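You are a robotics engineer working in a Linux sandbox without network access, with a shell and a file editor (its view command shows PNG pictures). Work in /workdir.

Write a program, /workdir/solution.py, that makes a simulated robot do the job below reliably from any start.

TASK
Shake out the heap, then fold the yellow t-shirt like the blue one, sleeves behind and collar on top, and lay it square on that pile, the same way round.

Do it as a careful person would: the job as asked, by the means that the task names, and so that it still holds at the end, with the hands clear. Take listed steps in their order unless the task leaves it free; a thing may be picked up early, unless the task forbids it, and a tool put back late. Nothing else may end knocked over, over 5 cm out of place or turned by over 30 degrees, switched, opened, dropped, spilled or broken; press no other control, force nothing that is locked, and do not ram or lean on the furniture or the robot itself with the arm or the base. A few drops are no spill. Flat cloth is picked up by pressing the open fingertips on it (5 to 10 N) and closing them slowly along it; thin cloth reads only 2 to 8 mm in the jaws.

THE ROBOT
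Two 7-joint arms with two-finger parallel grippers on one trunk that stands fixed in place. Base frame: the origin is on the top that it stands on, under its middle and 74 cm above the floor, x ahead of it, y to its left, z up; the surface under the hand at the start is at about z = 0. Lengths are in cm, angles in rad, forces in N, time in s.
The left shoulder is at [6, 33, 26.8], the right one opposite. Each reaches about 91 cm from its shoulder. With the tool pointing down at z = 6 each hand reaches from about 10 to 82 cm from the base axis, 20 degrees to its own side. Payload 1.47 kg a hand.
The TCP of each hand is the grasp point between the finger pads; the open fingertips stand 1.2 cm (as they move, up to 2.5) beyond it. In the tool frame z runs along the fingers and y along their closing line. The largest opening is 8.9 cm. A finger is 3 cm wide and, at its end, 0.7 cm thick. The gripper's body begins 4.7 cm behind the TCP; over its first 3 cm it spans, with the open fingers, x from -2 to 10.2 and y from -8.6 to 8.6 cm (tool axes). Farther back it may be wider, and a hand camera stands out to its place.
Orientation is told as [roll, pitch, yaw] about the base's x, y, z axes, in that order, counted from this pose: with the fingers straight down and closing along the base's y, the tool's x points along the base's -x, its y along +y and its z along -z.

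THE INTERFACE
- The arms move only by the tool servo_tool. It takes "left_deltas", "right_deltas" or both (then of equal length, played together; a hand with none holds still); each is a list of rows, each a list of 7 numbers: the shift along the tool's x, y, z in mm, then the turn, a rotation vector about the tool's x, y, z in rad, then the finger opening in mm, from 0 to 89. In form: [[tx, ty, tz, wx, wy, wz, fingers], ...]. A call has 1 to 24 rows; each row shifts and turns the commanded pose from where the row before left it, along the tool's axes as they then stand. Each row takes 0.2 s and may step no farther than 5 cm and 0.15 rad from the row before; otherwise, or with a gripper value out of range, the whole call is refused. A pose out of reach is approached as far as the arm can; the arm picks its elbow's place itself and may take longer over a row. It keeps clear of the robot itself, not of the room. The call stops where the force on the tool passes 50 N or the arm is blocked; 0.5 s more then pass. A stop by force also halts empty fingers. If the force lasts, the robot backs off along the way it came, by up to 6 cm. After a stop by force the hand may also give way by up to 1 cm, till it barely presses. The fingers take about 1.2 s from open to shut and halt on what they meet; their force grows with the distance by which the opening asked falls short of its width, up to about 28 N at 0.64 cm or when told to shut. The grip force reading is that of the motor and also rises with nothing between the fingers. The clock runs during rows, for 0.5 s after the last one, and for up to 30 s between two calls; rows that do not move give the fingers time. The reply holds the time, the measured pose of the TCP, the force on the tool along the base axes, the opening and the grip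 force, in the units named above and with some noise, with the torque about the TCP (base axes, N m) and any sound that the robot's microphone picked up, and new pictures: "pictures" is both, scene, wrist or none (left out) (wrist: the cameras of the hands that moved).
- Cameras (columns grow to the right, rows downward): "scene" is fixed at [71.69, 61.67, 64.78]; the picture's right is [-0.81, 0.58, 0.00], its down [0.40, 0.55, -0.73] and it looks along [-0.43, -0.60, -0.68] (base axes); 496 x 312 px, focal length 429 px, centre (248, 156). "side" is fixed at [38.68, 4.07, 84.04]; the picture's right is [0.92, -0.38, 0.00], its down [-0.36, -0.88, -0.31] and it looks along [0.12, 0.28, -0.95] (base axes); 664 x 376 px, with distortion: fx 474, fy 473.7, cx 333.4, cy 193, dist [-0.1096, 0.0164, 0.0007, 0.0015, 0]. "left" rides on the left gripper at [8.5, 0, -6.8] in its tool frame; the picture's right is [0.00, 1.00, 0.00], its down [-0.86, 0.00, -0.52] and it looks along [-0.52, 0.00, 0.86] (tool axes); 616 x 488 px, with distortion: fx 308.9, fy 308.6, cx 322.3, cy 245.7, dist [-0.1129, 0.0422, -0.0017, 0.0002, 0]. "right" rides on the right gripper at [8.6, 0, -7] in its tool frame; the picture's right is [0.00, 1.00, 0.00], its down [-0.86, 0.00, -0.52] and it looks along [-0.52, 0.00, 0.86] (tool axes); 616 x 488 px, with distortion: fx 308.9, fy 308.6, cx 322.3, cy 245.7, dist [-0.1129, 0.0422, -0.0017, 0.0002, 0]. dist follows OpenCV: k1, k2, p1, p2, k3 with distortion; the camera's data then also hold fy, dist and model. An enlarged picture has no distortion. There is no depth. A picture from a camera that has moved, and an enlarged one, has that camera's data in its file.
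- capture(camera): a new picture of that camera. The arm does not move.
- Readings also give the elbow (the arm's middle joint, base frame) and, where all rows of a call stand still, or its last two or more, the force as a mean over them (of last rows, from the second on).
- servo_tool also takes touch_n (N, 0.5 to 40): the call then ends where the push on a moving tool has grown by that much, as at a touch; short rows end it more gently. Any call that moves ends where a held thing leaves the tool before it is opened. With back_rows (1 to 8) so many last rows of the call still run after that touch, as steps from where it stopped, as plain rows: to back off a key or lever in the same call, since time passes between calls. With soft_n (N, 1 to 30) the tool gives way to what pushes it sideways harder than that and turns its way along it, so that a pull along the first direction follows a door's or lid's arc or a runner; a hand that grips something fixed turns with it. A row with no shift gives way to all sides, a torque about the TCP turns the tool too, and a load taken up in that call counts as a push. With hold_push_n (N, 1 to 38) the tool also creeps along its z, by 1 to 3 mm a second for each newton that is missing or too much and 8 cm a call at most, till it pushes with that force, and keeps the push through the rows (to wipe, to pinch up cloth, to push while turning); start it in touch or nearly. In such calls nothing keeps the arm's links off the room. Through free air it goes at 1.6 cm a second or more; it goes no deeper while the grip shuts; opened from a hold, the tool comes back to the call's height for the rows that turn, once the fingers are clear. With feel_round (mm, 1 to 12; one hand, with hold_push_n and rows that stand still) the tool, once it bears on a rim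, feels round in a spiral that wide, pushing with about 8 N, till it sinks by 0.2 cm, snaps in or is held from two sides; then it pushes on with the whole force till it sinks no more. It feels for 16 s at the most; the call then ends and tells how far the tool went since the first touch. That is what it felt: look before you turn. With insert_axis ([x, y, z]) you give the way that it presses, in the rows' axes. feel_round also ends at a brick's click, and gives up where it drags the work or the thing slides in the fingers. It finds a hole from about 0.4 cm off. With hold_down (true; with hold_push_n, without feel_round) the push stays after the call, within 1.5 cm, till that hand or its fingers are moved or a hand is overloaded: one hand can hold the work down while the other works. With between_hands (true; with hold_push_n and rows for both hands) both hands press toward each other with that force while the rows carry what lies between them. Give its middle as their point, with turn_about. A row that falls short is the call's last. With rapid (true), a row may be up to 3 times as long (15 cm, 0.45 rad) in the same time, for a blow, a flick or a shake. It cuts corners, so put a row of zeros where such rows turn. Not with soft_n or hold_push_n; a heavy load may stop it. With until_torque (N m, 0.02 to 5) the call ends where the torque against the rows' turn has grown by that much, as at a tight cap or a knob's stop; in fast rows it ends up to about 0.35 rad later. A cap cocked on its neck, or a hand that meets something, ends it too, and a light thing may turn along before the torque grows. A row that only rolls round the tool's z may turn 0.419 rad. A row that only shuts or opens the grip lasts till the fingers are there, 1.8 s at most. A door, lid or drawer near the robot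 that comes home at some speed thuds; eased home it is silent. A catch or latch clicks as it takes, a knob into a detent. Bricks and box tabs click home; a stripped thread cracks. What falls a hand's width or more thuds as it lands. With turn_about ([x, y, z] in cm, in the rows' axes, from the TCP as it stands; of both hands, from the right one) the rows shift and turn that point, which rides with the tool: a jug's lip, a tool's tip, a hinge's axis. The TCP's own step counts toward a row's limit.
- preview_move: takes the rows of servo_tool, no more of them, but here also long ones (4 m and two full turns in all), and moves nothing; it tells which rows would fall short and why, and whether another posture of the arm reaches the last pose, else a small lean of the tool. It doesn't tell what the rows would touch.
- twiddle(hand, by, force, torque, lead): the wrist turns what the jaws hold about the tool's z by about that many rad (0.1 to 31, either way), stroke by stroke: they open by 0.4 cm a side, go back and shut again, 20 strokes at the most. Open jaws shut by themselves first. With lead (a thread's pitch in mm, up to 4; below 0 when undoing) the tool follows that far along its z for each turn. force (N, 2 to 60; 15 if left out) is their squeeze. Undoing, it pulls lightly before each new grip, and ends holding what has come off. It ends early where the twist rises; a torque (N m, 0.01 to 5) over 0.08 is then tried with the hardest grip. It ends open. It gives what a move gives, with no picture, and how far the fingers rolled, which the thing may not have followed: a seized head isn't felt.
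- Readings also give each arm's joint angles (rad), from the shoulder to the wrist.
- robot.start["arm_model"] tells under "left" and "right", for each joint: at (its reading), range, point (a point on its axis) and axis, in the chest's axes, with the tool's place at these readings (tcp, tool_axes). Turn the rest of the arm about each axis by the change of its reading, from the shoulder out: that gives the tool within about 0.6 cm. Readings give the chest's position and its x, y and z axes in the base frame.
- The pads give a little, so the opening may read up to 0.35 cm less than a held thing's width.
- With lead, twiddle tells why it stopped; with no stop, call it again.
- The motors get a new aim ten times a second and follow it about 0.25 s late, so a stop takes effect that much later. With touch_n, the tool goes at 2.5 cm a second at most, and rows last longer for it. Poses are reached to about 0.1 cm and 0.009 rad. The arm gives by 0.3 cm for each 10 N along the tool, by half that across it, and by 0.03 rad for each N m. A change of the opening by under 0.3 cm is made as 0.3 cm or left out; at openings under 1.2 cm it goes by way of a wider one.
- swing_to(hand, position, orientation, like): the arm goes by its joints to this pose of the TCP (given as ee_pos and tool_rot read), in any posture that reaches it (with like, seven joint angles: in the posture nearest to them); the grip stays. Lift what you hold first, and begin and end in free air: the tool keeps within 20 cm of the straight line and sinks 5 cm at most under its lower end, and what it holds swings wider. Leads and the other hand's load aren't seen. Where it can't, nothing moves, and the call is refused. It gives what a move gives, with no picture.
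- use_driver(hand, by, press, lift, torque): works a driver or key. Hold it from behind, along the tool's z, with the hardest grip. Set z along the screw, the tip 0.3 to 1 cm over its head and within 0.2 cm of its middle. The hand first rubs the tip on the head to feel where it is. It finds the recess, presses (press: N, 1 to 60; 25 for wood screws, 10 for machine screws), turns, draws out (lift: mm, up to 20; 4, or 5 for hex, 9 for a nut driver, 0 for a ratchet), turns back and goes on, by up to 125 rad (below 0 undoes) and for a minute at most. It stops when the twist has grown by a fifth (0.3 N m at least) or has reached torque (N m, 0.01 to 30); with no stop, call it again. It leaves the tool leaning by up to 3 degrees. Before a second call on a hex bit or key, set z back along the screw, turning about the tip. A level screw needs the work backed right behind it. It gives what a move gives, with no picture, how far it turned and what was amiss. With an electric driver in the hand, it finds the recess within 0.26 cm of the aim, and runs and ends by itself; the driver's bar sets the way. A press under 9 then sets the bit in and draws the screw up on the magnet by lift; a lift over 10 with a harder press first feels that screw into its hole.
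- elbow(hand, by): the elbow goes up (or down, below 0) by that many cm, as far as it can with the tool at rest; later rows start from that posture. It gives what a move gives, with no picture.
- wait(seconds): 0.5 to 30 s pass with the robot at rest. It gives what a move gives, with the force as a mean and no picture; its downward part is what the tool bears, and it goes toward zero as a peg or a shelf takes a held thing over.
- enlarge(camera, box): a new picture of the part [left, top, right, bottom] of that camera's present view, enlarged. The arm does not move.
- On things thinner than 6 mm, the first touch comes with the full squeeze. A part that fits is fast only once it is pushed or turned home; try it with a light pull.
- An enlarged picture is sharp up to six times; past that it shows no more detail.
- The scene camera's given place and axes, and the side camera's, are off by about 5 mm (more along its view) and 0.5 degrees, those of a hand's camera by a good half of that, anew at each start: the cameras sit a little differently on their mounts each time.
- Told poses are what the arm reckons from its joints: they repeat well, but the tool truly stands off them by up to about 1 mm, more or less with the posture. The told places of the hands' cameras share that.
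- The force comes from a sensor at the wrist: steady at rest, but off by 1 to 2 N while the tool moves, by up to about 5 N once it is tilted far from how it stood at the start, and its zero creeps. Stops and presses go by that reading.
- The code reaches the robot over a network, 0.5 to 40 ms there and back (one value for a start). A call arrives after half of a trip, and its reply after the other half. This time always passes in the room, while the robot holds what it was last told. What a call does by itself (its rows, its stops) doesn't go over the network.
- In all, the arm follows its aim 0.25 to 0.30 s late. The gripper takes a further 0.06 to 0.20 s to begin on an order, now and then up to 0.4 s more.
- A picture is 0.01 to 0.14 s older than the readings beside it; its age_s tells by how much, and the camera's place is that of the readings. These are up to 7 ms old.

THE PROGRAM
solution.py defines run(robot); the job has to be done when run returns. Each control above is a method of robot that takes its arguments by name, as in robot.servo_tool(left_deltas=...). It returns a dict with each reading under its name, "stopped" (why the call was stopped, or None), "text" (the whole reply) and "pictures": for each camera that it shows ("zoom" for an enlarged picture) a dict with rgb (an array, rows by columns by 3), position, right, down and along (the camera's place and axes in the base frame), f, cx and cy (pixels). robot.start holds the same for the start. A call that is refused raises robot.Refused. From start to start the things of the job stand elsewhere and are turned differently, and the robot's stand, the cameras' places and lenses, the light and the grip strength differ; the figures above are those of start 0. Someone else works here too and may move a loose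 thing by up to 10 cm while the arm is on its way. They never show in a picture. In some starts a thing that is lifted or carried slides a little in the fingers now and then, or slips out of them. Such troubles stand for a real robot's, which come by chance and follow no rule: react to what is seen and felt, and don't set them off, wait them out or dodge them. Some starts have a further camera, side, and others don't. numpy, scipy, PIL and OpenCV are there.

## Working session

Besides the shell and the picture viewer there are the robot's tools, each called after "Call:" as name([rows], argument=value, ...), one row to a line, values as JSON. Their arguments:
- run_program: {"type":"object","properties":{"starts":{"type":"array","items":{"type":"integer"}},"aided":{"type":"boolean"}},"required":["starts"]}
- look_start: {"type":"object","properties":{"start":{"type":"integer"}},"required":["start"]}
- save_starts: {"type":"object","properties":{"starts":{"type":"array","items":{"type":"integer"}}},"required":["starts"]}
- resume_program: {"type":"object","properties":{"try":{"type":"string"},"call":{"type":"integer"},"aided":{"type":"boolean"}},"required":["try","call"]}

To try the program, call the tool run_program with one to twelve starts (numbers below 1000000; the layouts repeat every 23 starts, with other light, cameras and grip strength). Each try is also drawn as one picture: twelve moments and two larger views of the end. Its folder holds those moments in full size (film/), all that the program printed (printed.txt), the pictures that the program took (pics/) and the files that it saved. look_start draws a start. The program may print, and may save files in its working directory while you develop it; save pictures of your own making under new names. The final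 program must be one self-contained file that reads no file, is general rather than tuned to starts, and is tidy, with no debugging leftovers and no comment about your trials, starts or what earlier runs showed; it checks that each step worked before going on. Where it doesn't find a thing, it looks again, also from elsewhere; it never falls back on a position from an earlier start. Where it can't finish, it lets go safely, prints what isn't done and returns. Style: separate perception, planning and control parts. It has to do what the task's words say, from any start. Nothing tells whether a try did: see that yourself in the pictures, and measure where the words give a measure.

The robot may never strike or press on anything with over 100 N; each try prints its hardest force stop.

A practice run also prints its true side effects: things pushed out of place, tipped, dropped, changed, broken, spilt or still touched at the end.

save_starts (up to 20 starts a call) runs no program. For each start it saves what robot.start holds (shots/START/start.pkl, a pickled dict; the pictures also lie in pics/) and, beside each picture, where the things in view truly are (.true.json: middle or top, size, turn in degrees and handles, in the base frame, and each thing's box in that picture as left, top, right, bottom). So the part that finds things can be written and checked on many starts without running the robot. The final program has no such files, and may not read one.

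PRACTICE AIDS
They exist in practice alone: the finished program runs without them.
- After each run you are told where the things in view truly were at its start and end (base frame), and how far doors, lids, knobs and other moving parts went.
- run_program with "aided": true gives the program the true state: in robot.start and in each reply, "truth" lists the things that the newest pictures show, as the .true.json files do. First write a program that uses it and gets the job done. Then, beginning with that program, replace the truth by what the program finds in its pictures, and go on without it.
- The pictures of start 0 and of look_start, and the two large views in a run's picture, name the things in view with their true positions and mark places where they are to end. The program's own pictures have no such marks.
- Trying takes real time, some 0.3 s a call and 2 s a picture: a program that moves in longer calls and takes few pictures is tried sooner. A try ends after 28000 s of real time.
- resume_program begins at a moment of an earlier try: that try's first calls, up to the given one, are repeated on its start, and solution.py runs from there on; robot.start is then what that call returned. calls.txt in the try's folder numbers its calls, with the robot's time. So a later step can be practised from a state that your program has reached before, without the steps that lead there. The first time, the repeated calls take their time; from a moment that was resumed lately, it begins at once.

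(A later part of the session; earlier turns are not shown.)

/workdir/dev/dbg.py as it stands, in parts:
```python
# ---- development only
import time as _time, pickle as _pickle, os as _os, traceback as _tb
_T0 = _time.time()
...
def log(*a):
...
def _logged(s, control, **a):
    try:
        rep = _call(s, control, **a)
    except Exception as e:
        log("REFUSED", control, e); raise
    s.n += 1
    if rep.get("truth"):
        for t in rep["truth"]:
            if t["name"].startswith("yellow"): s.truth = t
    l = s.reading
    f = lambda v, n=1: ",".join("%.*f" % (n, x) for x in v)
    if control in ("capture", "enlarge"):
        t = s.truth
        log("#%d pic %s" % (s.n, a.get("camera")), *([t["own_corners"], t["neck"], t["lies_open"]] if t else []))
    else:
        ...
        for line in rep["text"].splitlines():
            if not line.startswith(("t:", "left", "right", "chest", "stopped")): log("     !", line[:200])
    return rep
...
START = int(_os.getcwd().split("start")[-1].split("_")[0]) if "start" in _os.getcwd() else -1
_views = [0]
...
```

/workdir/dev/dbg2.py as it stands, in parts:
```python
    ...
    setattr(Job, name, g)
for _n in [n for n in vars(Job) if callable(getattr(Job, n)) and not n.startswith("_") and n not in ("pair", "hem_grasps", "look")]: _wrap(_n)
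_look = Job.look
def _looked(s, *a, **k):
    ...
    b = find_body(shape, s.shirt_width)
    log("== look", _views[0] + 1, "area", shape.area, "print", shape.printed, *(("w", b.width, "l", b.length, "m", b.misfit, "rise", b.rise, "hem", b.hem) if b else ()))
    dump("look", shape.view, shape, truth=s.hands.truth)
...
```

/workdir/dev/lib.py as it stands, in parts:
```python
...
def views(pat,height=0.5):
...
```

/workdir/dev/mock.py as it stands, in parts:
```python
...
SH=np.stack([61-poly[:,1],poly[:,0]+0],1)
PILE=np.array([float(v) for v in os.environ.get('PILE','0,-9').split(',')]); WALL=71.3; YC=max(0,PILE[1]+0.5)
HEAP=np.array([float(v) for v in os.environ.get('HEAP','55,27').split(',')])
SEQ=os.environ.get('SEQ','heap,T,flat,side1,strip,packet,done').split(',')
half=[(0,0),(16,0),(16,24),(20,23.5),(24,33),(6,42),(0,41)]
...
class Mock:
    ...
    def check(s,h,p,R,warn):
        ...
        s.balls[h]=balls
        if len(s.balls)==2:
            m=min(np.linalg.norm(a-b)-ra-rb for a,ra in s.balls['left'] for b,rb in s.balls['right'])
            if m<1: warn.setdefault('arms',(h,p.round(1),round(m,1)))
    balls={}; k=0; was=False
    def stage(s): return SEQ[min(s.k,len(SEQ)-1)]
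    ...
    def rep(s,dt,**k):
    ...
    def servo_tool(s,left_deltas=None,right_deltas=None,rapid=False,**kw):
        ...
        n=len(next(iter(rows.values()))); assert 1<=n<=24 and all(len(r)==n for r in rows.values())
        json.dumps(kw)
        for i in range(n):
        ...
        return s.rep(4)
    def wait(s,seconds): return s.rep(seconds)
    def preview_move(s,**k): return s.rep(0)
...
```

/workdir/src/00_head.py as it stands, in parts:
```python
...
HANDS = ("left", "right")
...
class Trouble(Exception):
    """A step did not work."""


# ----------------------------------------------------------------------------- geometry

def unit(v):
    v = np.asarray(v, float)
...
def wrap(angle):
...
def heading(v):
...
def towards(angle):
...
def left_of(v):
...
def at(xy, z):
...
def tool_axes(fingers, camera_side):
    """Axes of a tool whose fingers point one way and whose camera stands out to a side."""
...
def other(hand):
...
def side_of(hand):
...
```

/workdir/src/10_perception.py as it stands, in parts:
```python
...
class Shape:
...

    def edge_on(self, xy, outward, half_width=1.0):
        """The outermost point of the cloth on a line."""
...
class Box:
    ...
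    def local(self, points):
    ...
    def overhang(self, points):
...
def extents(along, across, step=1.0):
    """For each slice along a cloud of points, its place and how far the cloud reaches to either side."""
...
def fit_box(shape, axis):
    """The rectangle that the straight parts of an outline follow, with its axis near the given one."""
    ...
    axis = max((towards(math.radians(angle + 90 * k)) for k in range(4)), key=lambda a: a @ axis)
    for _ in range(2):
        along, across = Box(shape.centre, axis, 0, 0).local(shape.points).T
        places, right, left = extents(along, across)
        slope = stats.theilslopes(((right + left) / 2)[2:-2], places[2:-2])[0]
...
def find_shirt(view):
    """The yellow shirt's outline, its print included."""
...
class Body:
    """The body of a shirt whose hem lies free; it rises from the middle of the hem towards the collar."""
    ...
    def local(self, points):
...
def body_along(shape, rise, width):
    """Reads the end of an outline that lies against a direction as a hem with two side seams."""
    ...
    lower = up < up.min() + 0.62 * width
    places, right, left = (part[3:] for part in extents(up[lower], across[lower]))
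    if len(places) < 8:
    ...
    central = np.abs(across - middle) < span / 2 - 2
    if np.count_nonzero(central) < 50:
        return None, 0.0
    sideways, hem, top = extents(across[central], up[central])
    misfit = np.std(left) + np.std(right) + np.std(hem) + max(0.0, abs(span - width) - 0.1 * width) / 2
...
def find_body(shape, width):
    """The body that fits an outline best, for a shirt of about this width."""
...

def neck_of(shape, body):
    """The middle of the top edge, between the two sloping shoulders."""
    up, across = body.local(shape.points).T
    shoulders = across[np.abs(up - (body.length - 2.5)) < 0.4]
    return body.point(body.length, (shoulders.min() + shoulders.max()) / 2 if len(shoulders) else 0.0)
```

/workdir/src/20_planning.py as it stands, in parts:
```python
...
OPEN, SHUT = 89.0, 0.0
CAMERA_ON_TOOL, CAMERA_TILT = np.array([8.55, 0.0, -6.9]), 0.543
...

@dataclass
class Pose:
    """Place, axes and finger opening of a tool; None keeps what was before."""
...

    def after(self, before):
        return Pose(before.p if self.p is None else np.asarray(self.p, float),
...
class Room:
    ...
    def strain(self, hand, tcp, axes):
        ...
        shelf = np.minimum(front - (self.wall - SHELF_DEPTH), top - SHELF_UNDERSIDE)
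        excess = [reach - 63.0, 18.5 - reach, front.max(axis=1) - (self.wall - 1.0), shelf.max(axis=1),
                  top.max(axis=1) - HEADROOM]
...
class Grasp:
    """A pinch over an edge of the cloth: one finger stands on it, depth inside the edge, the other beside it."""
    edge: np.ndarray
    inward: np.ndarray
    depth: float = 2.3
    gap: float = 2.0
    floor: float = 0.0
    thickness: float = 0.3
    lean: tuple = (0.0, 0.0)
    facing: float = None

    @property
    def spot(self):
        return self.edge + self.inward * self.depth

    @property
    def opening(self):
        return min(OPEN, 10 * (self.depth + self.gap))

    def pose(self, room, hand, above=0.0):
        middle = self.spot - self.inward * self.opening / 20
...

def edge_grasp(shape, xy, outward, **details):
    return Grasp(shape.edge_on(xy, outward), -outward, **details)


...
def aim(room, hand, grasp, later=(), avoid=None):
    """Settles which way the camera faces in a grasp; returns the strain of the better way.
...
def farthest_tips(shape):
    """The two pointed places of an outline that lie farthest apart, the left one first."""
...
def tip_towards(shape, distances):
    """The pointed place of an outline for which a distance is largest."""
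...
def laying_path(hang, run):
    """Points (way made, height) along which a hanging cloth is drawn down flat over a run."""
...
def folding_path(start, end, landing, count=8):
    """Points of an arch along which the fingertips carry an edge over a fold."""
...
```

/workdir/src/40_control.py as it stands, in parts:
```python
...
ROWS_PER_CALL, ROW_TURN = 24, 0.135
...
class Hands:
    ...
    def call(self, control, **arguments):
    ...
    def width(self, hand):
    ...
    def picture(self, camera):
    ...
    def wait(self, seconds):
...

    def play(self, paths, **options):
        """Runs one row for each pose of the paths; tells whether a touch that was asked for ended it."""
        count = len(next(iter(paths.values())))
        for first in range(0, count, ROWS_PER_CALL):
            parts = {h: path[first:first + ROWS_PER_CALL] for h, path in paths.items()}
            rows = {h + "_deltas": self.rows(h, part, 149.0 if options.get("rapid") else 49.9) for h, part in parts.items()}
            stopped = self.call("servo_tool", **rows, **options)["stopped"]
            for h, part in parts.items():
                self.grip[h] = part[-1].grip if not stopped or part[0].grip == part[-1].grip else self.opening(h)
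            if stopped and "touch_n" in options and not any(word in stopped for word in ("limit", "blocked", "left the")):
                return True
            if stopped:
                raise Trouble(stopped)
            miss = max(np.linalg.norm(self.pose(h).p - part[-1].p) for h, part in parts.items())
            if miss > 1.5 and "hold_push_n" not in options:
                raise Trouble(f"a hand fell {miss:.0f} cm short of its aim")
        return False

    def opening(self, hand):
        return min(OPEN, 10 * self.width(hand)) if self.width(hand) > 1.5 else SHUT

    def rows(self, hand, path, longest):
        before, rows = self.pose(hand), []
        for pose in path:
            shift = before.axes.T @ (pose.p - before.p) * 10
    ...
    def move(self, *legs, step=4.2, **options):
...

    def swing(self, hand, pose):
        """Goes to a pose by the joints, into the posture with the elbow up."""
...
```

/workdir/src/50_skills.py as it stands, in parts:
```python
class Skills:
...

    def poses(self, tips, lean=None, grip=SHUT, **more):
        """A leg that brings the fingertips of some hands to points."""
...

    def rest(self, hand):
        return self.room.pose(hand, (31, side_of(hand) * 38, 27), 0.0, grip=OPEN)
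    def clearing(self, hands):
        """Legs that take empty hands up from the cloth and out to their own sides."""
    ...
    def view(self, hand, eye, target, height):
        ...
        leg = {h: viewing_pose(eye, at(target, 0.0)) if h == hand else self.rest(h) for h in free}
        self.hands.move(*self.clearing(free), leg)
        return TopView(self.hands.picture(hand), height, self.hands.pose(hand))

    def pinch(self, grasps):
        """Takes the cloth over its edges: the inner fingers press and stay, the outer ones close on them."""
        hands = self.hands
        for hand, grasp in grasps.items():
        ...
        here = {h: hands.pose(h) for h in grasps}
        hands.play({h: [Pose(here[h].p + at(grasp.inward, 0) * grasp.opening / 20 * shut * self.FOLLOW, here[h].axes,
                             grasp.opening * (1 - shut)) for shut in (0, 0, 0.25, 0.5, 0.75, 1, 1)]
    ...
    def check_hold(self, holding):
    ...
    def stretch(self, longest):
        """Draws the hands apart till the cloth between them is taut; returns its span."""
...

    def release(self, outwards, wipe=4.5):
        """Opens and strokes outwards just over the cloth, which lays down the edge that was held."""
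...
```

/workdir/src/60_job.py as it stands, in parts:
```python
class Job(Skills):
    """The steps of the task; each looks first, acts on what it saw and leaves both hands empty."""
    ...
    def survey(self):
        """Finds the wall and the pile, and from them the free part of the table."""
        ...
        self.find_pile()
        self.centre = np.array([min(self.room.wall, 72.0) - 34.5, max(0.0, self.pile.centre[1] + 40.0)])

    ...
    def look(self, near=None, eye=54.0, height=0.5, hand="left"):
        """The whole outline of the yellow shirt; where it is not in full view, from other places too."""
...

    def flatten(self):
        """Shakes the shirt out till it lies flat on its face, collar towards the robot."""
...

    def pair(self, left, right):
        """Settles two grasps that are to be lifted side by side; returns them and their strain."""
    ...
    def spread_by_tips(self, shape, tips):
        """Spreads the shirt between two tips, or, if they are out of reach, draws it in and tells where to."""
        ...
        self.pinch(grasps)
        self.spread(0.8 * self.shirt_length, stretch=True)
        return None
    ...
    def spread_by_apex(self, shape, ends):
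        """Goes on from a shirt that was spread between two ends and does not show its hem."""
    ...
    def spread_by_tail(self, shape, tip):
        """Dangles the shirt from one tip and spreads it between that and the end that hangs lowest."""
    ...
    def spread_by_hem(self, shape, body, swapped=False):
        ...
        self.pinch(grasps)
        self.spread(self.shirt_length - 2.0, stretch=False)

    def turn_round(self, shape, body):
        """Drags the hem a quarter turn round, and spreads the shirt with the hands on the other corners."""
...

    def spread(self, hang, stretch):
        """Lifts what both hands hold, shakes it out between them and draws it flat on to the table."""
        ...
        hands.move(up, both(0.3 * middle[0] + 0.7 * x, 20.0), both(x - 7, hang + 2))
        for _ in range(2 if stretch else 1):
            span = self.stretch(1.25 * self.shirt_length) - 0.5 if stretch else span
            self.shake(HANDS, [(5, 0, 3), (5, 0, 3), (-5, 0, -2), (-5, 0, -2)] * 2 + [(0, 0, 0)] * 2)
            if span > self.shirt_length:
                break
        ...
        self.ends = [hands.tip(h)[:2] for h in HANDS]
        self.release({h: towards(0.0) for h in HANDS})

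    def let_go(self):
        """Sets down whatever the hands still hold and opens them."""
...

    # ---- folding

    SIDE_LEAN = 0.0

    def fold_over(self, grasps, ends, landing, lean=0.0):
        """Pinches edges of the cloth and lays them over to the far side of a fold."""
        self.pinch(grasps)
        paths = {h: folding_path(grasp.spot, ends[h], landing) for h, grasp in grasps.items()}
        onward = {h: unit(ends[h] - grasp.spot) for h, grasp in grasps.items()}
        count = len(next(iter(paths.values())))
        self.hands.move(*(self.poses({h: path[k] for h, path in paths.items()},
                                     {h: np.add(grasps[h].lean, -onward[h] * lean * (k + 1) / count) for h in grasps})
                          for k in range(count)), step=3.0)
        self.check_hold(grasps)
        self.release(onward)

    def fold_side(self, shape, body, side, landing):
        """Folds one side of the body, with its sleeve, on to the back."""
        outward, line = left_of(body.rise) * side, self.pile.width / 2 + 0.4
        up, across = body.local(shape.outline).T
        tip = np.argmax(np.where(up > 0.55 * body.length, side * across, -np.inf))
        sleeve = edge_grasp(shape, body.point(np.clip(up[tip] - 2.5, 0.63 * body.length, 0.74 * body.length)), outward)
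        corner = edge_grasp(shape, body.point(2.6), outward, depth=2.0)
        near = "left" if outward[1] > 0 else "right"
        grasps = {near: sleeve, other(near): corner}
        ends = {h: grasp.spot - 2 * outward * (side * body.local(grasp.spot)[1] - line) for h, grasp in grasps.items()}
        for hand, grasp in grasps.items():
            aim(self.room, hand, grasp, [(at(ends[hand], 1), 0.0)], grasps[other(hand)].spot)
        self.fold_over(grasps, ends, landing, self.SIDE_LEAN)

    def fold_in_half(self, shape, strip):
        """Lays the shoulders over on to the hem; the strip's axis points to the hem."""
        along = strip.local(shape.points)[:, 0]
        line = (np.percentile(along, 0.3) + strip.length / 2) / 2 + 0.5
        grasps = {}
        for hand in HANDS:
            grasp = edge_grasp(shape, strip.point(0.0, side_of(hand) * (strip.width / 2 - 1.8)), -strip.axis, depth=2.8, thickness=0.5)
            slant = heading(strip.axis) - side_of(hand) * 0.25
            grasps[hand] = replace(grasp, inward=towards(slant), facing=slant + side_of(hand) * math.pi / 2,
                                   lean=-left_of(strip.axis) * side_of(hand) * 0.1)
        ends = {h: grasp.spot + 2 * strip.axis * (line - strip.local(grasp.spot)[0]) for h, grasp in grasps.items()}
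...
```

View /workdir/view/a.png

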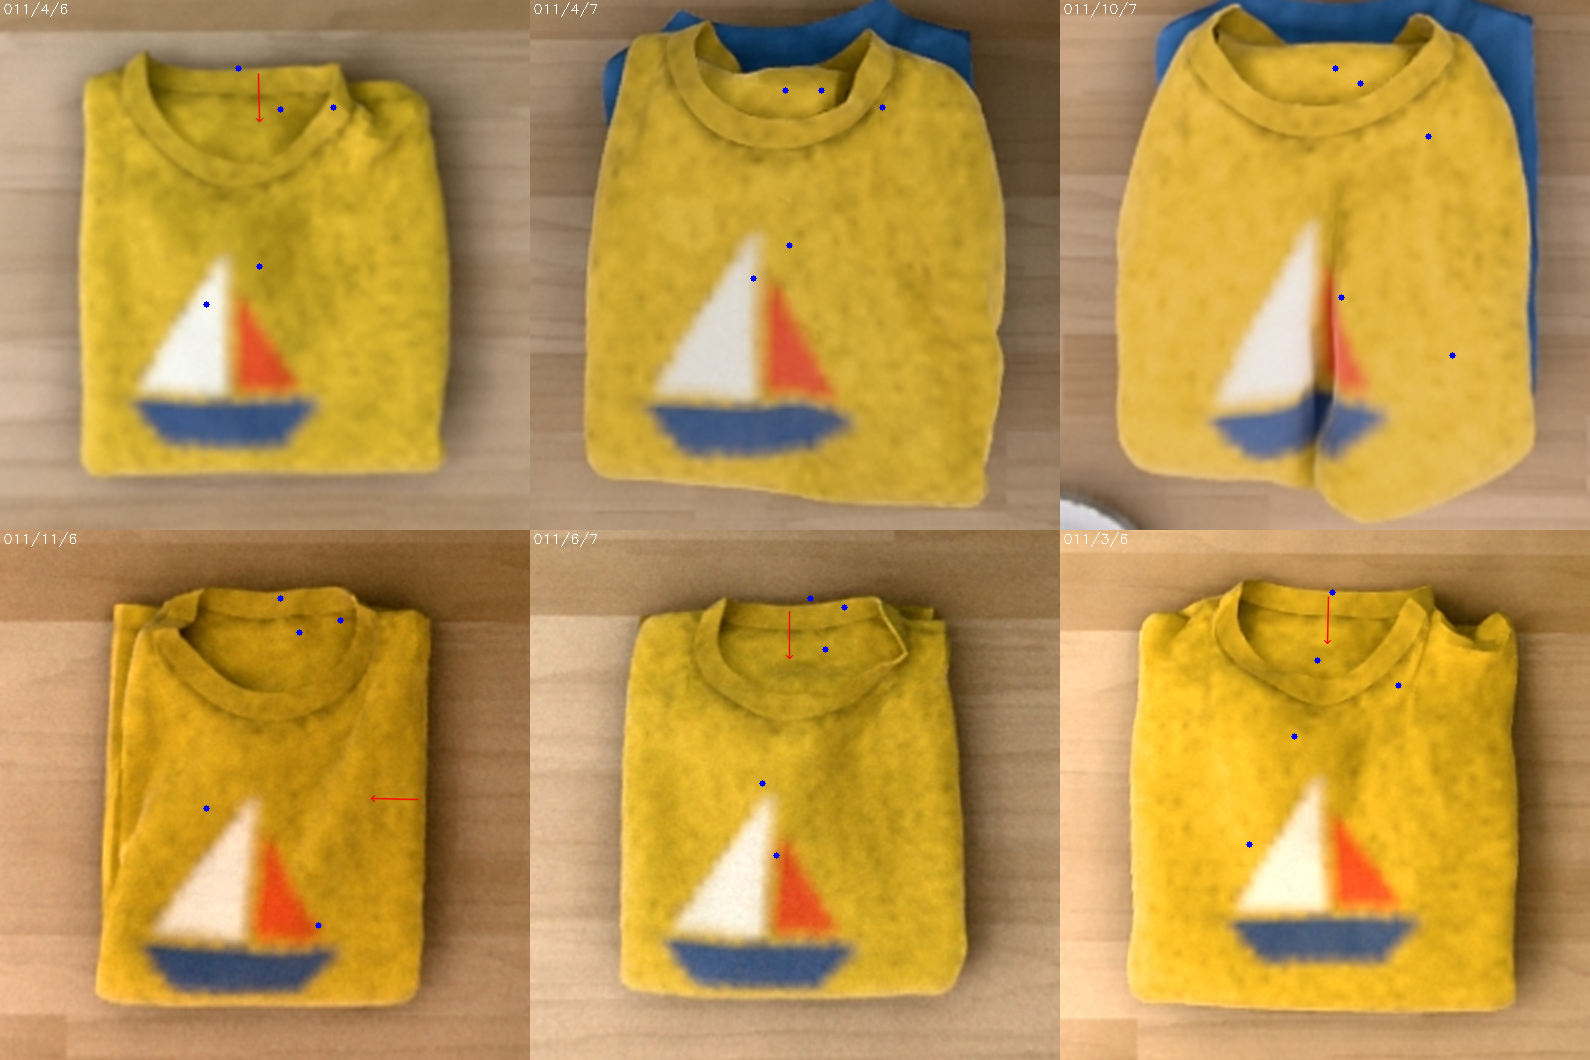

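```bash
cd /workdir; cp -r src /tmp/src_011; python3 - <<'E'
def sub(p,old,new,cnt=1):
    s=open(p).read(); assert old in s,(p,old); open(p,'w').write(s.replace(old,new,cnt))
def between(p,a,b,new):
    s=open(p).read(); i=s.index(a); j=s.index(b,i) if b else len(s); open(p,'w').write(s[:i]+new+s[j:])
H,P,L,C,S,J=['src/'+n for n in('00_head.py','10_perception.py','20_planning.py','40_control.py','50_skills.py','60_job.py')]
sub(H,'''    """A step did not work."""
''','''    """A step did not work."""


class Missed(Trouble):
    """A pinch did not take the cloth, which still lies much as it did."""
''')
between(P,"    def edge_on(","@dataclass\nclass Box",'''    def edge_on(self, xy, outward):
        """Where a line leaves the cloth, judged over the width of a finger."""
        offsets = self.points - xy
        near = offsets[np.abs(offsets @ left_of(outward)) < 1.5]
        if len(near) < 20:
            raise Trouble("the cloth is not where its edge was expected")
        return xy + outward * np.median(extents(near @ left_of(outward), near @ outward, 0.3)[2])


''')
sub(P,"    places, right, left = (part[3:] for part in extents(up[lower], across[lower]))","    places, right, left = (part[3:-1] for part in extents(up[lower], across[lower]))")
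sub(P,"    sideways, hem, top = extents(across[central], up[central])","    sideways, hem, top = (part[1:-1] for part in extents(across[central], up[central]))")
sub(P,"    if np.count_nonzero(central) < 50:","    if span < 10 or np.count_nonzero(central) < 300:")
between(P,"def neck_of(",None,'''def neck_of(shape, body):
    """The middle of the neckline, which dips between the two points of the collar."""
    up, across = body.local(shape.points).T
    places, _, top = extents(across, up, 0.4)
    high = top > top.max() - 3.5
    places, top = places[high], top[high]
    hull = cv2.convexHull(np.c_[np.r_[places, places[[0, -1]]], top.tolist() + [-99, -99]].astype(np.float32))[:, 0]
    rim = hull[hull[:, 1] > -99]
    rim = rim[np.argsort(rim[:, 0])]
    dip = np.interp(places, *rim.T) - top
    worth = [np.sum(dip[(places > a[0]) & (places < b[0])]) * (abs(b[1] - a[1]) < 0.3 * (b[0] - a[0]))
             for a, b in zip(rim, rim[1:])]
    first, last = rim[np.argmax(worth):][:2, 0] if worth and max(worth) > 5 else places[[0, -1]]
    return body.point(top.max(), (first + last) / 2)


def reach_of_sleeve(shape, body, side):
    """How far a sleeve stands out from the side seam, and how far above the hem its end lies."""
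    up, across = body.local(shape.points).T
    out = np.where(up > 0.5 * body.length, side * across - body.width / 2, -np.inf)
    return out.max(), up[out > out.max() - 2.5].mean()
''')
# planning
sub(L,'''    thickness: float = 0.3
''','''    thickness: float = 0.3
    least: float = 0.15
''')
sub(L,'''    """A pinch over an edge of the cloth: one finger stands on it, depth inside the edge, the other beside it."""''',
'''    """A pinch over an edge of the cloth: one finger stands on it, depth inside the edge, the other beside it.

    The jaws read the least width or more if they have taken all the layers that are meant.
    """''')
between(L,"    def pose(self, room, hand, above","\n\ndef edge_grasp",'''    def pose(self, room, hand):
        height = self.floor + self.thickness
        shut = room.pose(hand, at(self.spot, height), self.facing, self.lean, level=True)
        middle = self.spot - self.inward * self.opening / 20
        pose = room.pose(hand, at(middle, height), self.facing, shut.lean, self.opening, level=True)
        return replace(pose, strain=max(pose.strain, shut.strain))
''')
sub(L,'''    def after(self, before):''','''    @property
    def lean(self):
        return unit(self.axes[:2, 2]) * math.acos(np.clip(-self.axes[2, 2], -1, 1))

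    def after(self, before):''')
sub(L,"excess = [reach - 63.0,","excess = [reach - 62.5,")
# control
between(C,"    def play(self","    def opening(",'''    def play(self, paths, **options):
        """Runs one row for each pose of the paths; tells whether a touch that was asked for ended it."""
        done, shortfalls = 0, 0
        while done < len(next(iter(paths.values()))):
            parts = {h: path[done:done + ROWS_PER_CALL] for h, path in paths.items()}
            rows = {h + "_deltas": self.rows(h, part, 149.0 if options.get("rapid") else 49.9) for h, part in parts.items()}
            stopped = self.call("servo_tool", **rows, **options)["stopped"]
            for h, part in parts.items():
                self.grip[h] = part[-1].grip if not stopped or part[0].grip == part[-1].grip else self.opening(h)
            if stopped and "touch_n" in options and not any(word in stopped for word in ("limit", "blocked", "left the")):
                return True
            if stopped:
                raise Trouble(stopped)
            misses = np.max([[np.linalg.norm(self.pose(h).p - pose.p) for pose in part] for h, part in parts.items()], axis=0)
            if misses[-1] < 1.5 or "hold_push_n" in options:
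                done += len(misses)
                continue
            shortfalls += 1
            if shortfalls > 2:
                raise Trouble("an arm cannot follow its path")
            done += min(int(np.argmin(misses)) + 1, len(misses) - 1)
        return False

''')
sub(C,'''    def swing(self''','''    def raise_elbow(self, hand):
        """Keeps the elbow over the line from shoulder to wrist, out of the other arm's way."""
        if abs(self.reading[hand + "_joint angles"][2]) > 0.4:
            self.call("elbow", hand=hand, by=30.0)

    def swing(self''')
# skills
between(S,"    def poses(self","    def rest(",'''    def poses(self, tips, lean=None, grip=SHUT, slack=2.5):
        """A leg that brings the fingertips of some hands to points."""
        leg = {h: self.room.pose(h, tip, self.facing[h], (lean or {}).get(h, (0.0, 0.0)), grip) for h, tip in tips.items()}
        if max(pose.strain for pose in leg.values()) > slack:
            raise Trouble("a place is out of reach")
        return leg

''')
sub(S,'''        self.hands.move(*self.clearing(free), leg)
''','''        self.hands.move(*self.clearing(free), leg)
        for h in free:
            self.hands.raise_elbow(h)
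            if h != hand and abs(self.hands.reading[h + "_joint angles"][2]) > 1.2:
                self.hands.swing(h, leg[h])
''')
sub(S,"* shut * self.FOLLOW, here[h].axes","* shut, here[h].axes")
sub(S,'''        self.check_hold(grasps)

    FOLLOW = 1.0
''','''        if any(hands.width(h) < grasp.least for h, grasp in grasps.items()):
            self.release({h: -grasp.inward for h, grasp in grasps.items()})
            raise Missed("the fingers did not take the cloth")
''')
between(S,"    def release(self",None,'''    def release(self, outwards, way=3.5, rise=1.0):
        """Opens and strokes outwards just over the cloth, which lays down the edge that was held."""
        hands = self.hands
        tips, lean = {h: hands.tip(h) for h in outwards}, {h: hands.pose(h).lean for h in outwards}

        def leg(ahead, height, grip):
            return self.poses({h: tip + at(outwards[h] * ahead, height - 1.5 * abs(hands.pose(h).axes[2, 0]))
                               for h, tip in tips.items()}, lean, grip, slack=np.inf)

        hands.play({h: [replace(hands.pose(h), grip=10 * hands.width(h) + 12)] for h in outwards})
        hands.move({**leg(0.5, 0.6 * rise, 26.0), "step": 1.2}, {**leg(way, rise, 26.0), "step": 1.2}, leg(way, rise + 6, 34.0))
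''')
# job
sub(J,"max(0.0, self.pile.centre[1] + 40.0)","np.clip(self.pile.centre[1] + 43.0, 0.0, 8.0)")
between(J,"    def flatten(self","    def pair(",'''    ROUNDS = 12

    def flatten(self):
        """Shakes the shirt out till it lies flat on its face, collar towards the robot."""
        near, fresh, by_hem = self.centre + (16, 22), True, 0
        for _ in range(self.ROUNDS):
            shape = self.look(near, *((38.0, 1.0) if near is not None else ()))
            body = find_body(shape, self.shirt_width)
            size = self.shirt_length * self.shirt_width
            hem_free = body is not None and body.misfit < 3.0 and shape.area > 0.62 * size
            flat = hem_free and body.length > 0.93 * self.shirt_length and shape.area > 0.85 * size
            ends, self.ends, near = self.ends, None, None
            try:
                if flat and self.shaken and shape.printed < 15 and body.rise[0] < -0.95:
                    if by_hem > 2 or min(reach_of_sleeve(shape, body, side)[0] for side in (1, -1)) > 1.5:
                        return shape, body
                if flat and shape.printed >= 15 and body.rise[0] < -0.7:
                    self.turn_round(shape, body)
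                elif flat or hem_free and by_hem < 2:
                    self.spread_by_hem(shape, body)
                    by_hem += 1
                elif ends is not None:
                    by_hem = 0
                    self.spread_by_apex(shape, ends)
                elif fresh:
                    near = self.spread_by_tips(shape, farthest_tips(shape))
                    fresh = near is not None
                else:
                    by_hem = 0
                    self.spread_by_tail(shape, tip_towards(shape, np.linalg.norm(shape.outline - shape.centre, axis=1)))
            except Trouble:
                self.let_go()
        raise Trouble("the shirt does not lie flat")

''')
s=open(J).read()
s=s.replace("self.spread(0.8 * self.shirt_length, stretch=True)","self.spread(0.8 * self.shirt_length, 1.25 * self.shirt_length)")
s=s.replace("self.spread(self.shirt_length - 2.0, stretch=False)","self.spread(self.shirt_length - 2.0, body.width - 2.0)")
s=s.replace("def spread(self, hang, stretch):","def spread(self, hang, widest):")
s=s.replace('''        for _ in range(2 if stretch else 1):
            span = self.stretch(1.25 * self.shirt_length) - 0.5 if stretch else span
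''','''        for _ in range(2):
            span = self.stretch(widest) - 0.5
''').replace("            if span > self.shirt_length:","            if span > 0.8 * widest:")
s=s.replace("        self.release({h: towards(0.0) for h in HANDS})","        self.release({h: towards(0.0) for h in HANDS}, 4.5, 0.2)")
open(J,'w').write(s)
between(J,"    # ---- folding",None,'''    # ---- folding

    def insist(self, step, *arguments):
        """Repeats a step whose pinch missed, each time a little deeper into the cloth."""
        for deeper in (0.0, 0.7):
            try:
                return step(*arguments, deeper)
            except Missed:
                continue
        return step(*arguments, 1.4)

    def flat_body(self, shape, body):
        """Finds the body again in a new outline, its axis through the middle of the neck."""
        for _ in range(2):
            found, skew = body_along(shape, body.rise, body.width)
            if found is None or found.misfit > 8:
                raise Trouble("the shirt no longer lies flat")
            body = replace(found, rise=unit(found.rise + left_of(found.rise) * np.clip(skew, -0.1, 0.1)))
        return replace(body, rise=unit(neck_of(shape, body) - body.hem))

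    def sleeve_grasp(self, shape, body, side, deeper):
        reach, up = reach_of_sleeve(shape, body, side)
        up = np.clip(up, 0.6 * body.length, 0.76 * body.length)
        return edge_grasp(shape, body.point(up), left_of(body.rise) * side, depth=np.clip(reach - 0.5, 1.8, 2.4) + deeper)

    def draw_sleeves_out(self, shape, body, deeper):
        """Pulls both sleeves apart, which takes the pleats out of the shoulders."""
        if deeper:
            shape = self.look()
        sides = {"left": -1, "right": 1}
        grasps = {h: self.sleeve_grasp(shape, body, side, deeper) for h, side in sides.items()}
        for hand, grasp in grasps.items():
            aim(self.room, hand, grasp)
        self.pinch(grasps)
        self.hands.move(self.poses({h: at(body.point(0.73 * body.length, body.local(grasp.spot)[1]), 3.0)
                                    for h, grasp in grasps.items()}), step=1.5)
        self.stretch(1.2 * self.shirt_length)
        outwards = {h: left_of(body.rise) * side for h, side in sides.items()}
        self.hands.move(self.poses({h: at(self.hands.tip(h)[:2] - 0.4 * outwards[h], 0.7) for h in HANDS}), step=1.5)
        self.release(outwards, 3.5, 0.4)

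    def fold_over(self, grasps, ends, landings):
        """Pinches edges of the cloth and lays them over to the far side of a fold."""
        self.pinch(grasps)
        paths = {h: folding_path(grasp.spot, ends[h], landings[h]) for h, grasp in grasps.items()}
        lean = {h: grasp.lean for h, grasp in grasps.items()}
        self.hands.move(*(self.poses(dict(zip(paths, points)), lean) for points in zip(*paths.values())), step=3.0)
        self.check_hold(grasps)
        self.release({h: unit(ends[h] - grasp.spot) for h, grasp in grasps.items()})

    def fold_side(self, body, side, deeper):
        """Folds one side of the body, with its sleeve, on to the back; returns the body as it lay before."""
        shape = self.look()
        if side > 0:
            body = self.flat_body(shape, body)
        else:
            rest = self.flat_body(shape, replace(body, width=(body.width + self.pile.width) / 2))
            hem = rest.point(0.0, side * (rest.width - body.width) / 2)
            body = replace(body, hem=hem, rise=unit(neck_of(shape, replace(body, hem=hem)) - hem))
        outward, line = left_of(body.rise) * side, self.pile.width / 2 + 0.2
        near = "left" if outward[1] > 0 else "right"
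        grasps = {near: self.sleeve_grasp(shape, body, side, deeper),
                  other(near): edge_grasp(shape, body.point(2.6), outward, depth=2.0 + deeper)}
        ends = {h: grasp.spot - 2 * outward * (side * body.local(grasp.spot)[1] - line) for h, grasp in grasps.items()}
        for hand, grasp in grasps.items():
            aim(self.room, hand, grasp, [(at(ends[hand], 1), 0.0)], grasps[other(hand)].spot)
        self.fold_over(grasps, ends, {near: 1.5 if side > 0 else 2.1, other(near): 1.5})
        return body

    @staticmethod
    def corner_lines(shape, box, along):
        """For each hand, a point just inside its side of a folded shirt whose axis points away from the robot."""
        lengthwise, across = box.local(shape.points).T
        band = across[np.abs(lengthwise - along) < 1.0]
        if not len(band):
            raise Trouble("the shirt has lost its shape")
        return {"left": box.point(along, band.max() - 2.1), "right": box.point(along, band.min() + 2.1)}

    def fold_in_half(self, rise, deeper):
        """Lays the shoulders over on to the hem."""
        shape = self.look(height=1.0)
        strip = fit_box(shape, -rise)
        grasps, ends = {}, {}
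        for hand, point in self.corner_lines(shape, strip, 4.5 - strip.length / 2).items():
            grasp = edge_grasp(shape, point, -strip.axis, depth=2.8 + deeper, thickness=0.5)
            slant = heading(strip.axis) - side_of(hand) * 0.2
            grasps[hand] = replace(grasp, inward=towards(slant), facing=slant + side_of(hand) * math.pi / 2,
                                   lean=-left_of(strip.axis) * side_of(hand) * 0.1)
            along, across = strip.local(grasps[hand].spot)
            ends[hand] = strip.point(strip.length / 2 - grasp.depth, across)
        self.fold_over(grasps, ends, dict.fromkeys(HANDS, 2.3))

    def fold(self, shape, body):
        self.insist(self.draw_sleeves_out, shape, self.flat_body(shape, body))
        for side in (1, -1):
            body = self.insist(self.fold_side, body, side)
        self.insist(self.fold_in_half, body.rise)
        return body

    # ---- stacking

    DEPTH, TILT = 3.2, 0.3

    def stack(self, near, deeper):
        """Carries the folded shirt by the corners at its collar and draws it flat on to the pile."""
        shape = self.look(near, 36.0, 1.5)
        packet, pile = fit_box(shape, towards(0.0)), self.pile
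        far = "left" if pile.centre[1] < 0 else "right"
        facing = heading(packet.axis) - side_of(far) * math.pi / 2
        leaning = {far: 0.35, other(far): -0.1}
        grasps = {h: edge_grasp(shape, point, packet.axis, depth=self.DEPTH + deeper, gap=1.8, thickness=0.9, least=0.45,
                                facing=facing, lean=towards(facing) * leaning[h])
                  for h, point in self.corner_lines(shape, packet, packet.length / 2 - 4.5).items()}
        spots = {h: packet.local(grasp.spot) for h, grasp in grasps.items()}
        hang = np.mean([spot[0] for spot in spots.values()]) + packet.length / 2

        def over(box, back, z, tilt=0.0):
            self.facing = dict.fromkeys(HANDS, heading(box.axis) - side_of(far) * math.pi / 2)
            lean = {h: towards(self.facing[h]) * leaning[h] - box.axis * tilt for h in HANDS}
            return self.poses({h: at(box.point(along - back, across), z) for h, (along, across) in spots.items()}, lean)

        self.pinch(grasps)
        clear = self.pile_top + hang + 4.0
        self.hands.move(over(packet, 0.08 * hang, 0.3 * hang), over(packet, 0.6 * hang, hang), over(packet, 0.8 * hang, clear),
                        over(pile, 0.3 * hang, clear, self.TILT), over(pile, hang + 1.0, clear, self.TILT), step=3.0)
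        self.check_hold(HANDS)
        self.hands.move(*(over(pile, hang + 1.0 - way, self.pile_top + 1.3 + z, self.TILT)
                          for way, z in laying_path(hang, hang + 1.0)), step=2.0)
        self.check_hold(HANDS)
        self.release(dict.fromkeys(HANDS, pile.axis), 3.5, 1.2)
''')
E
cat > dev/e7.py <<'E'
def side_view(J, at_xy, z, tag):
    H = J.hands
    hand = "right" if at_xy[1] < -20 else "left"
    eye = (at_xy[0] + 4, at_xy[1] + 27, z + 13)
    axes = tool_axes(np.array([0, -0.25, -1.0]), np.array([0, 1.0, 0]))
    H.move({hand: Pose(np.array(eye) - axes @ CAMERA_ON_TOOL + (0, 0, 8), axes, OPEN)}, {hand: Pose(np.array(eye) - axes @ CAMERA_ON_TOOL, axes, OPEN)})
    cv2.imwrite(tag + ".png", H.picture(hand)["rgb"][..., ::-1])

def final(J, tag):
    shape = J.look(J.pile.centre, 38.0, J.pile_top + 1.5, "right")
    packet = fit_box(shape, J.pile.axis)
    t = J.hands.truth or {}
    log("final", tag, J.pile.local(packet.centre), wrap(heading(packet.axis) - heading(J.pile.axis)), packet.length, packet.width, packet.overhang(shape.outline), J.pile.overhang(shape.outline), t.get("centre"), t.get("top_z"))
    return packet

def run(robot):
    J = Job(robot)
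    V = START % 12
    J.DEPTH = (3.2, 4.2, 3.2)[V % 3]
    J.TILT = (0.3, 0.3, 0.0)[V % 3]
    J.ROUNDS = 5
    try:
        J.survey()
        log("pile", J.pile.centre, J.pile.axis, J.pile.length, J.pile.width, J.pile_top, "wall", J.room.wall, J.centre)
        body = J.fold(*J.flatten())
        J.insist(J.stack, body.point(10))
        packet = final(J, "laid")
        if V % 2 == 0:
            J.facing["right"] = heading(packet.axis)
            for along in (-8, -2.5, 3, 8):
                for across in (-3.8, 3.8):
                    p = packet.point(along, across)
                    J.hands.move(J.poses({"right": at(p, J.pile_top + 6)}, grip=55.0), J.poses({"right": at(p, J.pile_top + 0.9)}, grip=55.0), step=3.0)
                    J.hands.move(J.poses({"right": at(p, J.pile_top + 6)}, grip=55.0))
            final(J, "patted")
    except Trouble as e:
        log("TROUBLE", e)
E
python3 - <<'E'
p='/workdir/dev/dbg.py'; s=open(p).read()
s=s.replace('''if not line.startswith(("t:", "left", "right", "chest", "stopped")): log("     !", line[:200])''','''if not _re.match(r"(t|chest \\w+|stopped|(left|right)_(ee_pos|tool_rot|contact_force|torque|width|grasp_force|joint angles|elbow)):", line): log("     !", line[:300])''').replace("import time as _time,","import re as _re, time as _time,")
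open(p,'w').write(s)
p='/workdir/dev/dbg2.py'; s=open(p).read()
s=s.replace('''("pair", "hem_grasps", "look")''','''("pair", "hem_grasps", "look", "corner_lines", "flat_body", "sleeve_grasp", "insist", "fold_over", "flatten", "fold", "survey")''').replace('''log("== look", _views[0] + 1, "area", shape.area,''','''log("== look", _views[0] + 1, "top", (s.hands.truth or {}).get("top_z"), "area", shape.area,''')
open(p,'w').write(s)
p='/workdir/dev/mock.py'; s=open(p).read()
s=s.replace("'heap,T,flat,side1,strip,packet,done'","'heap,T,flat,flat,side1,strip,packet,done'").replace("    def wait(s,seconds)","    def elbow(s,hand,by): return s.rep(1)\n    def wait(s,seconds)").replace("YC=max(0,PILE[1]+0.5)","YC=np.clip(PILE[1]+3.5,0,8)")
open(p,'w').write(s)
E
sh mk.sh dev/dbg2.py dev/e7.py; t(){ echo "--- $*"; env $* python3 dev/mock.py 1 2>&1 | tail -22; grep -E "trouble|TROUBLE|final|== (spread|draw|turn|trail|let|fold|stack)" /tmp/mock_start1/log.txt | tr '\n' ';'; echo; }; t PILE=0,-10; t PILE=5,-5; grep -A14 "== stack" /tmp/mock_start1/log.txt | cut -c1-250
```

```text
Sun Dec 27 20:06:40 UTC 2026
--- PILE=0,-10
call 47 arms right [26.8  7.2 10.9] 0.2
call 48 arms left [55.4  0.3 11. ] 0.2
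call 54 arms left [26.7 -6.9  5.6] 0.8
call 55 arms left [26.7 -6.9 11.5] 0.3
call 66 arms left [40.4  1.9 27.2] -3.6
call 67 arms left [ 29.9 -38.9  27.3] -0.8
done calls 72 t 166
== spread_by_tips;== spread 33.44 52.25;== spread_by_hem;== spread 39.8 29.8;== draw_sleeves_out 0.0;== fold_side 1 0.0;== fold_side -1 0.0;== fold_in_half 0.0;== stack 0.0;final laid [0.5, 0.0] 0.0 17.8 14.4 0.0 -0.8 [38, 3, 0] None;
--- PILE=5,-5
call 45 arms right [26.8  7.4 10.9] 0.1
call 46 arms left [55.4  0.5 11. ] 0.2
call 52 arms left [26.7 -7.1  5.6] 0.8
call 53 arms left [26.7 -7.1 11.5] 0.2
call 64 arms left [41.3  4.6 27.2] -1.4
call 65 arms left [ 34.7 -34.1  27.3] -1.8
done calls 70 t 165
== spread_by_tips;== spread 34.08 53.25;== spread_by_hem;== spread 40.6 29.8;== draw_sleeves_out 0.0;== fold_side 1 0.0;== fold_side -1 0.0;== fold_in_half 0.0;== stack 0.0;final laid [0.4, 0.1] 0.0 17.6 14.4 0.13 -1.0 [38, 3, 0] None;
== stack 0.0
#60 servo 18  t=139.0 w=5 l p 44.9,0.1,27.1 F 0.0,0.0,0.0 w 8.90 g 0 q 0.7,-0.0,0.0,2.0,-0.2,1.0,0.9 | r p 31.0,-38.0,28.2 F 0.0,0.0,0.0 w 8.90 g 0 q -0.2,-0.8,-0.0,2.5,-0.0,1.4,-0.2 
#61 pic left [[57, 15, 0], [57, -15, 0], [30, 23.5, 0], [30, -23.5, 0]] [22.5, 0, 0] 1
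== look 7 top None area 348.84 print 0.0 w 20.2 l 17.0 m 4.41 rise [-0.0, -1.0] hem [48.71, 8.6]
== pinch left [58.8, 6.5] [-1.0, -0.0] facing -1.57
== pinch right [58.8, -6.3] [-1.0, -0.0] facing -1.57
#62 servo 23  t=144.1 w=5 l p 57.6,7.2,3.4 F 0.0,0.0,0.0 w 6.00 g 0 q 0.4,0.6,0.0,1.9,0.6,0.6,-1.6 | r p 57.6,-6.5,3.1 F 0.0,0.0,0.0 w 6.00 g 0 q 0.5,0.6,-0.0,1.8,0.1,0.7,1.9 
#63 servo 7 {'hold_push_n': 7.0} t=146.0 w=5 l p 54.6,7.2,3.4 F 0.0,0.0,0.0 w 0.45 g 25 q 0.4,0.5,0.0,2.0,0.6,0.6,-1.7 | r p 54.6,-6.5,3.1 F 0.0,0.0,0.0 w 0.45 g 25 q 0.5,0.5,-0.0,1.9,0.2,0.6,1.9 
#64 servo 24  t=151.3 w=5 l p 35.7,-28.6,27.3 F 0.0,0.0,0.0 w 0.45 g 25 q 1.0,0.5,-0.0,1.4,0.6,1.0,-0.8 | r p 35.8,-42.8,27.1 F 0.0,0.0,0.0 w 0.45 g 25 q -0.3,-0.3,-0.0,2.2,0.0,1.5,1.2 
#65 servo 8  t=153.4 w=5 l p 22.1,-37.3,27.3 F 0.0,0.0,0.0 w 0.45 g 25 q 1.3,0.7,-0.0,1.0,0.4,1.2,-0.4 | r p 22.2,-51.1,27.1 F 0.0,0.0,0.0 w 0.45 g 25 q -0.8,-0.6,0.1,2.4,-0.1,1.6,0.8 
#66 servo 16  t=157.1 w=5 l p 39.1,-36.9,8.6 F 0.0,0.0,0.0 w 0.45 g 25 q 1.0,1.1,0.0,0.9,0.6,0.9,-0.9 | r p 39.2,-51.1,8.4 F 0.0,0.0,0.0 w 0.45 g 25 q -0.5,0.2,0.0,2.3,-0.1,1.0,1.1 
#67 servo 1  t=157.8 w=5 l p 39.1,-36.9,8.6 F 0.0,0.0,0.0 w 1.65 g 0 q 1.0,1.1,0.0,0.9,0.6,0.9,-0.9 | r p 39.2,-51.1,8.4 F 0.0,0.0,0.0 w 1.65 g 0 q -0.5,0.2,0.0,2.3,-0.1,1.0,1.1 
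#68 servo 7  t=159.7 w=5 l p 42.5,-36.7,16.3 F 0.0,0.0,0.0 w 3.40 g 0 q 1.0,1.0,0.0,0.9,0.6,0.9,-0.9 | r p 42.7,-51.1,16.2 F 0.0,0.0,0.0 w 3.40 g 0 q -0.5,0.1,0.0,2.1,-0.0,1.3,1.1 
#69 servo 22  t=164.6 w=5 l p 31.0,38.0,28.2 F 0.0,0.0,0.0 w 8.90 g 0 q -0.2,-0.8,-0.0,2.5,0.0,1.4,-0.2 | r p 29.2,-44.5,29.1 F 0.0,0.0,0.0 w 8.90 g 0 q -0.5,-1.0,-0.1,2.7,0.1,1.2,-0.6 
#70 pic right [[57, 15, 0], [57, -15, 0], [30, 23.5, 0], [30, -23.5, 0]] [22.5, 0, 0] 1
```

```bash
cd /workdir; python3 - <<'E'
p='/workdir/dev/mock.py'; s=open(p).read()
s=s.replace("        if len(s.balls)==2:","        if len(s.balls)==2 and (h=='right' or not s.both):").replace("    balls={}; k=0;","    both=False; balls={}; k=0;").replace("        json.dumps(kw)","        json.dumps(kw); s.both=len(rows)==2")
open(p,'w').write(s)
E
t(){ echo "--- $*"; env $* python3 dev/mock.py 2 2>&1 | tail -22; grep -E "trouble|TROUBLE|final" /tmp/mock_start2/log.txt | tr '\n' ';'; echo; }; t PILE=-2,-10; t PILE=0,0; cat > /tmp/t.py <<'E'
import sys; sys.path.insert(0,'/workdir/dev')
from lib import *
ims=[]
for n,v,t in views('011_start*/v0[345]*'):
    if not 0.45<t['lies_open'] or t['neck'][0]>20: continue
    s=find_shirt(v); b=Body(np.array([59.,0]),np.array([-1.,0]),31,42,0)
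    k=neck_of(s,b); print(n,t['lies_open'],np.round(k[1]-t['neck'][1],1),[np.round(reach_of_sleeve(s,b,sd),1).tolist() for sd in (1,-1)] if t['lies_open']>0.85 else '')
E
python3 /tmp/t.py
```

```text
--- PILE=-2,-10
call 47 arms right [26.8  7.2 10.9] 0.2
call 48 arms right [26.8  7.2 11. ] 0.2
call 54 arms right [55.7 -0.1 10.9] 0.3
call 55 arms right [55.7 -0.1 11. ] 0.3
call 67 arms right [ 19.6 -56.   27.9] 0.7
call 67 left pole [ 14.3 -42.1  28.2] [ 8.6  9.3 44.6]
call 68 arms right [ 15.9 -56.   25.2] -1.4
done calls 90 t 191
final laid [0.48, 0.0] 0.0 18.0 14.4 0.0 -0.84 [38, 3, 0] None;final patted [0.48, 0.0] 0.0 18.0 14.4 0.0 -0.84 [38, 3, 0] None;
--- PILE=0,0
call 45 arms right [27.1  4.4 10.4] 0.7
call 47 arms right [27.1  9.6  4.7] 0.8
call 48 arms right [27.2 11.6 11. ] -1.1
call 54 arms right [55.7  3.4 10.9] 0.5
call 67 left pole [ 16.4 -32.2  28.2] [11.7  0.5 50.5]
done calls 90 t 188
final laid [0.6, 0.0] 0.0 17.8 14.4 0.0 -0.8 [38, 3, 0] None;final patted [0.6, 0.0] 0.0 17.8 14.4 0.0 -0.8 [38, 3, 0] None;
011/1 03_look 0.95 0.2 [[6.5, 30.7], [8.5, 31.7]]
011/1 04_look 0.71 -0.4 
011/2 03_look 0.9 0.4 [[4.5, 29.1], [6.9, 32.1]]
011/2 04_look 0.72 -0.1 
011/2 05_look 0.51 -0.3 
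011/3 03_look 0.92 0.3 [[2.5, 33.6], [8.5, 31.8]]
011/3 04_look 0.65 -0.8 
011/3 05_look 0.53 0.5 
011/4 03_look 0.93 0.7 [[7.3, 31.3], [5.1, 31.0]]
011/4 04_look 0.71 0.1 
011/4 05_look 0.5 -0.1 
011/5 05_look 0.96 0.2 [[9.1, 32.1], [7.7, 34.0]]
011/6 04_look 0.93 0.7 [[5.9, 29.2], [6.3, 33.7]]
011/6 05_look 0.69 0.6 
011/7 03_look 0.9 0.3 [[3.9, 31.2], [8.7, 32.5]]
011/8 03_look 0.88 0.1 [[7.1, 32.3], [1.9, 30.6]]
011/8 04_look 0.67 -0.7 
011/8 05_look 0.53 0.1 
011/9 03_look 0.89 0.1 [[6.3, 29.0], [1.5, 27.7]]
011/10 03_look 0.92 0.7 [[4.7, 29.3], [7.5, 30.5]]
011/10 04_look 0.71 -0.0 
011/10 05_look 0.56 0.0 
011/11 03_look 0.96 0.3 [[9.1, 31.8], [8.1, 32.1]]
011/11 04_look 0.69 -0.9 
011/11 05_look 0.46 0.3 
```

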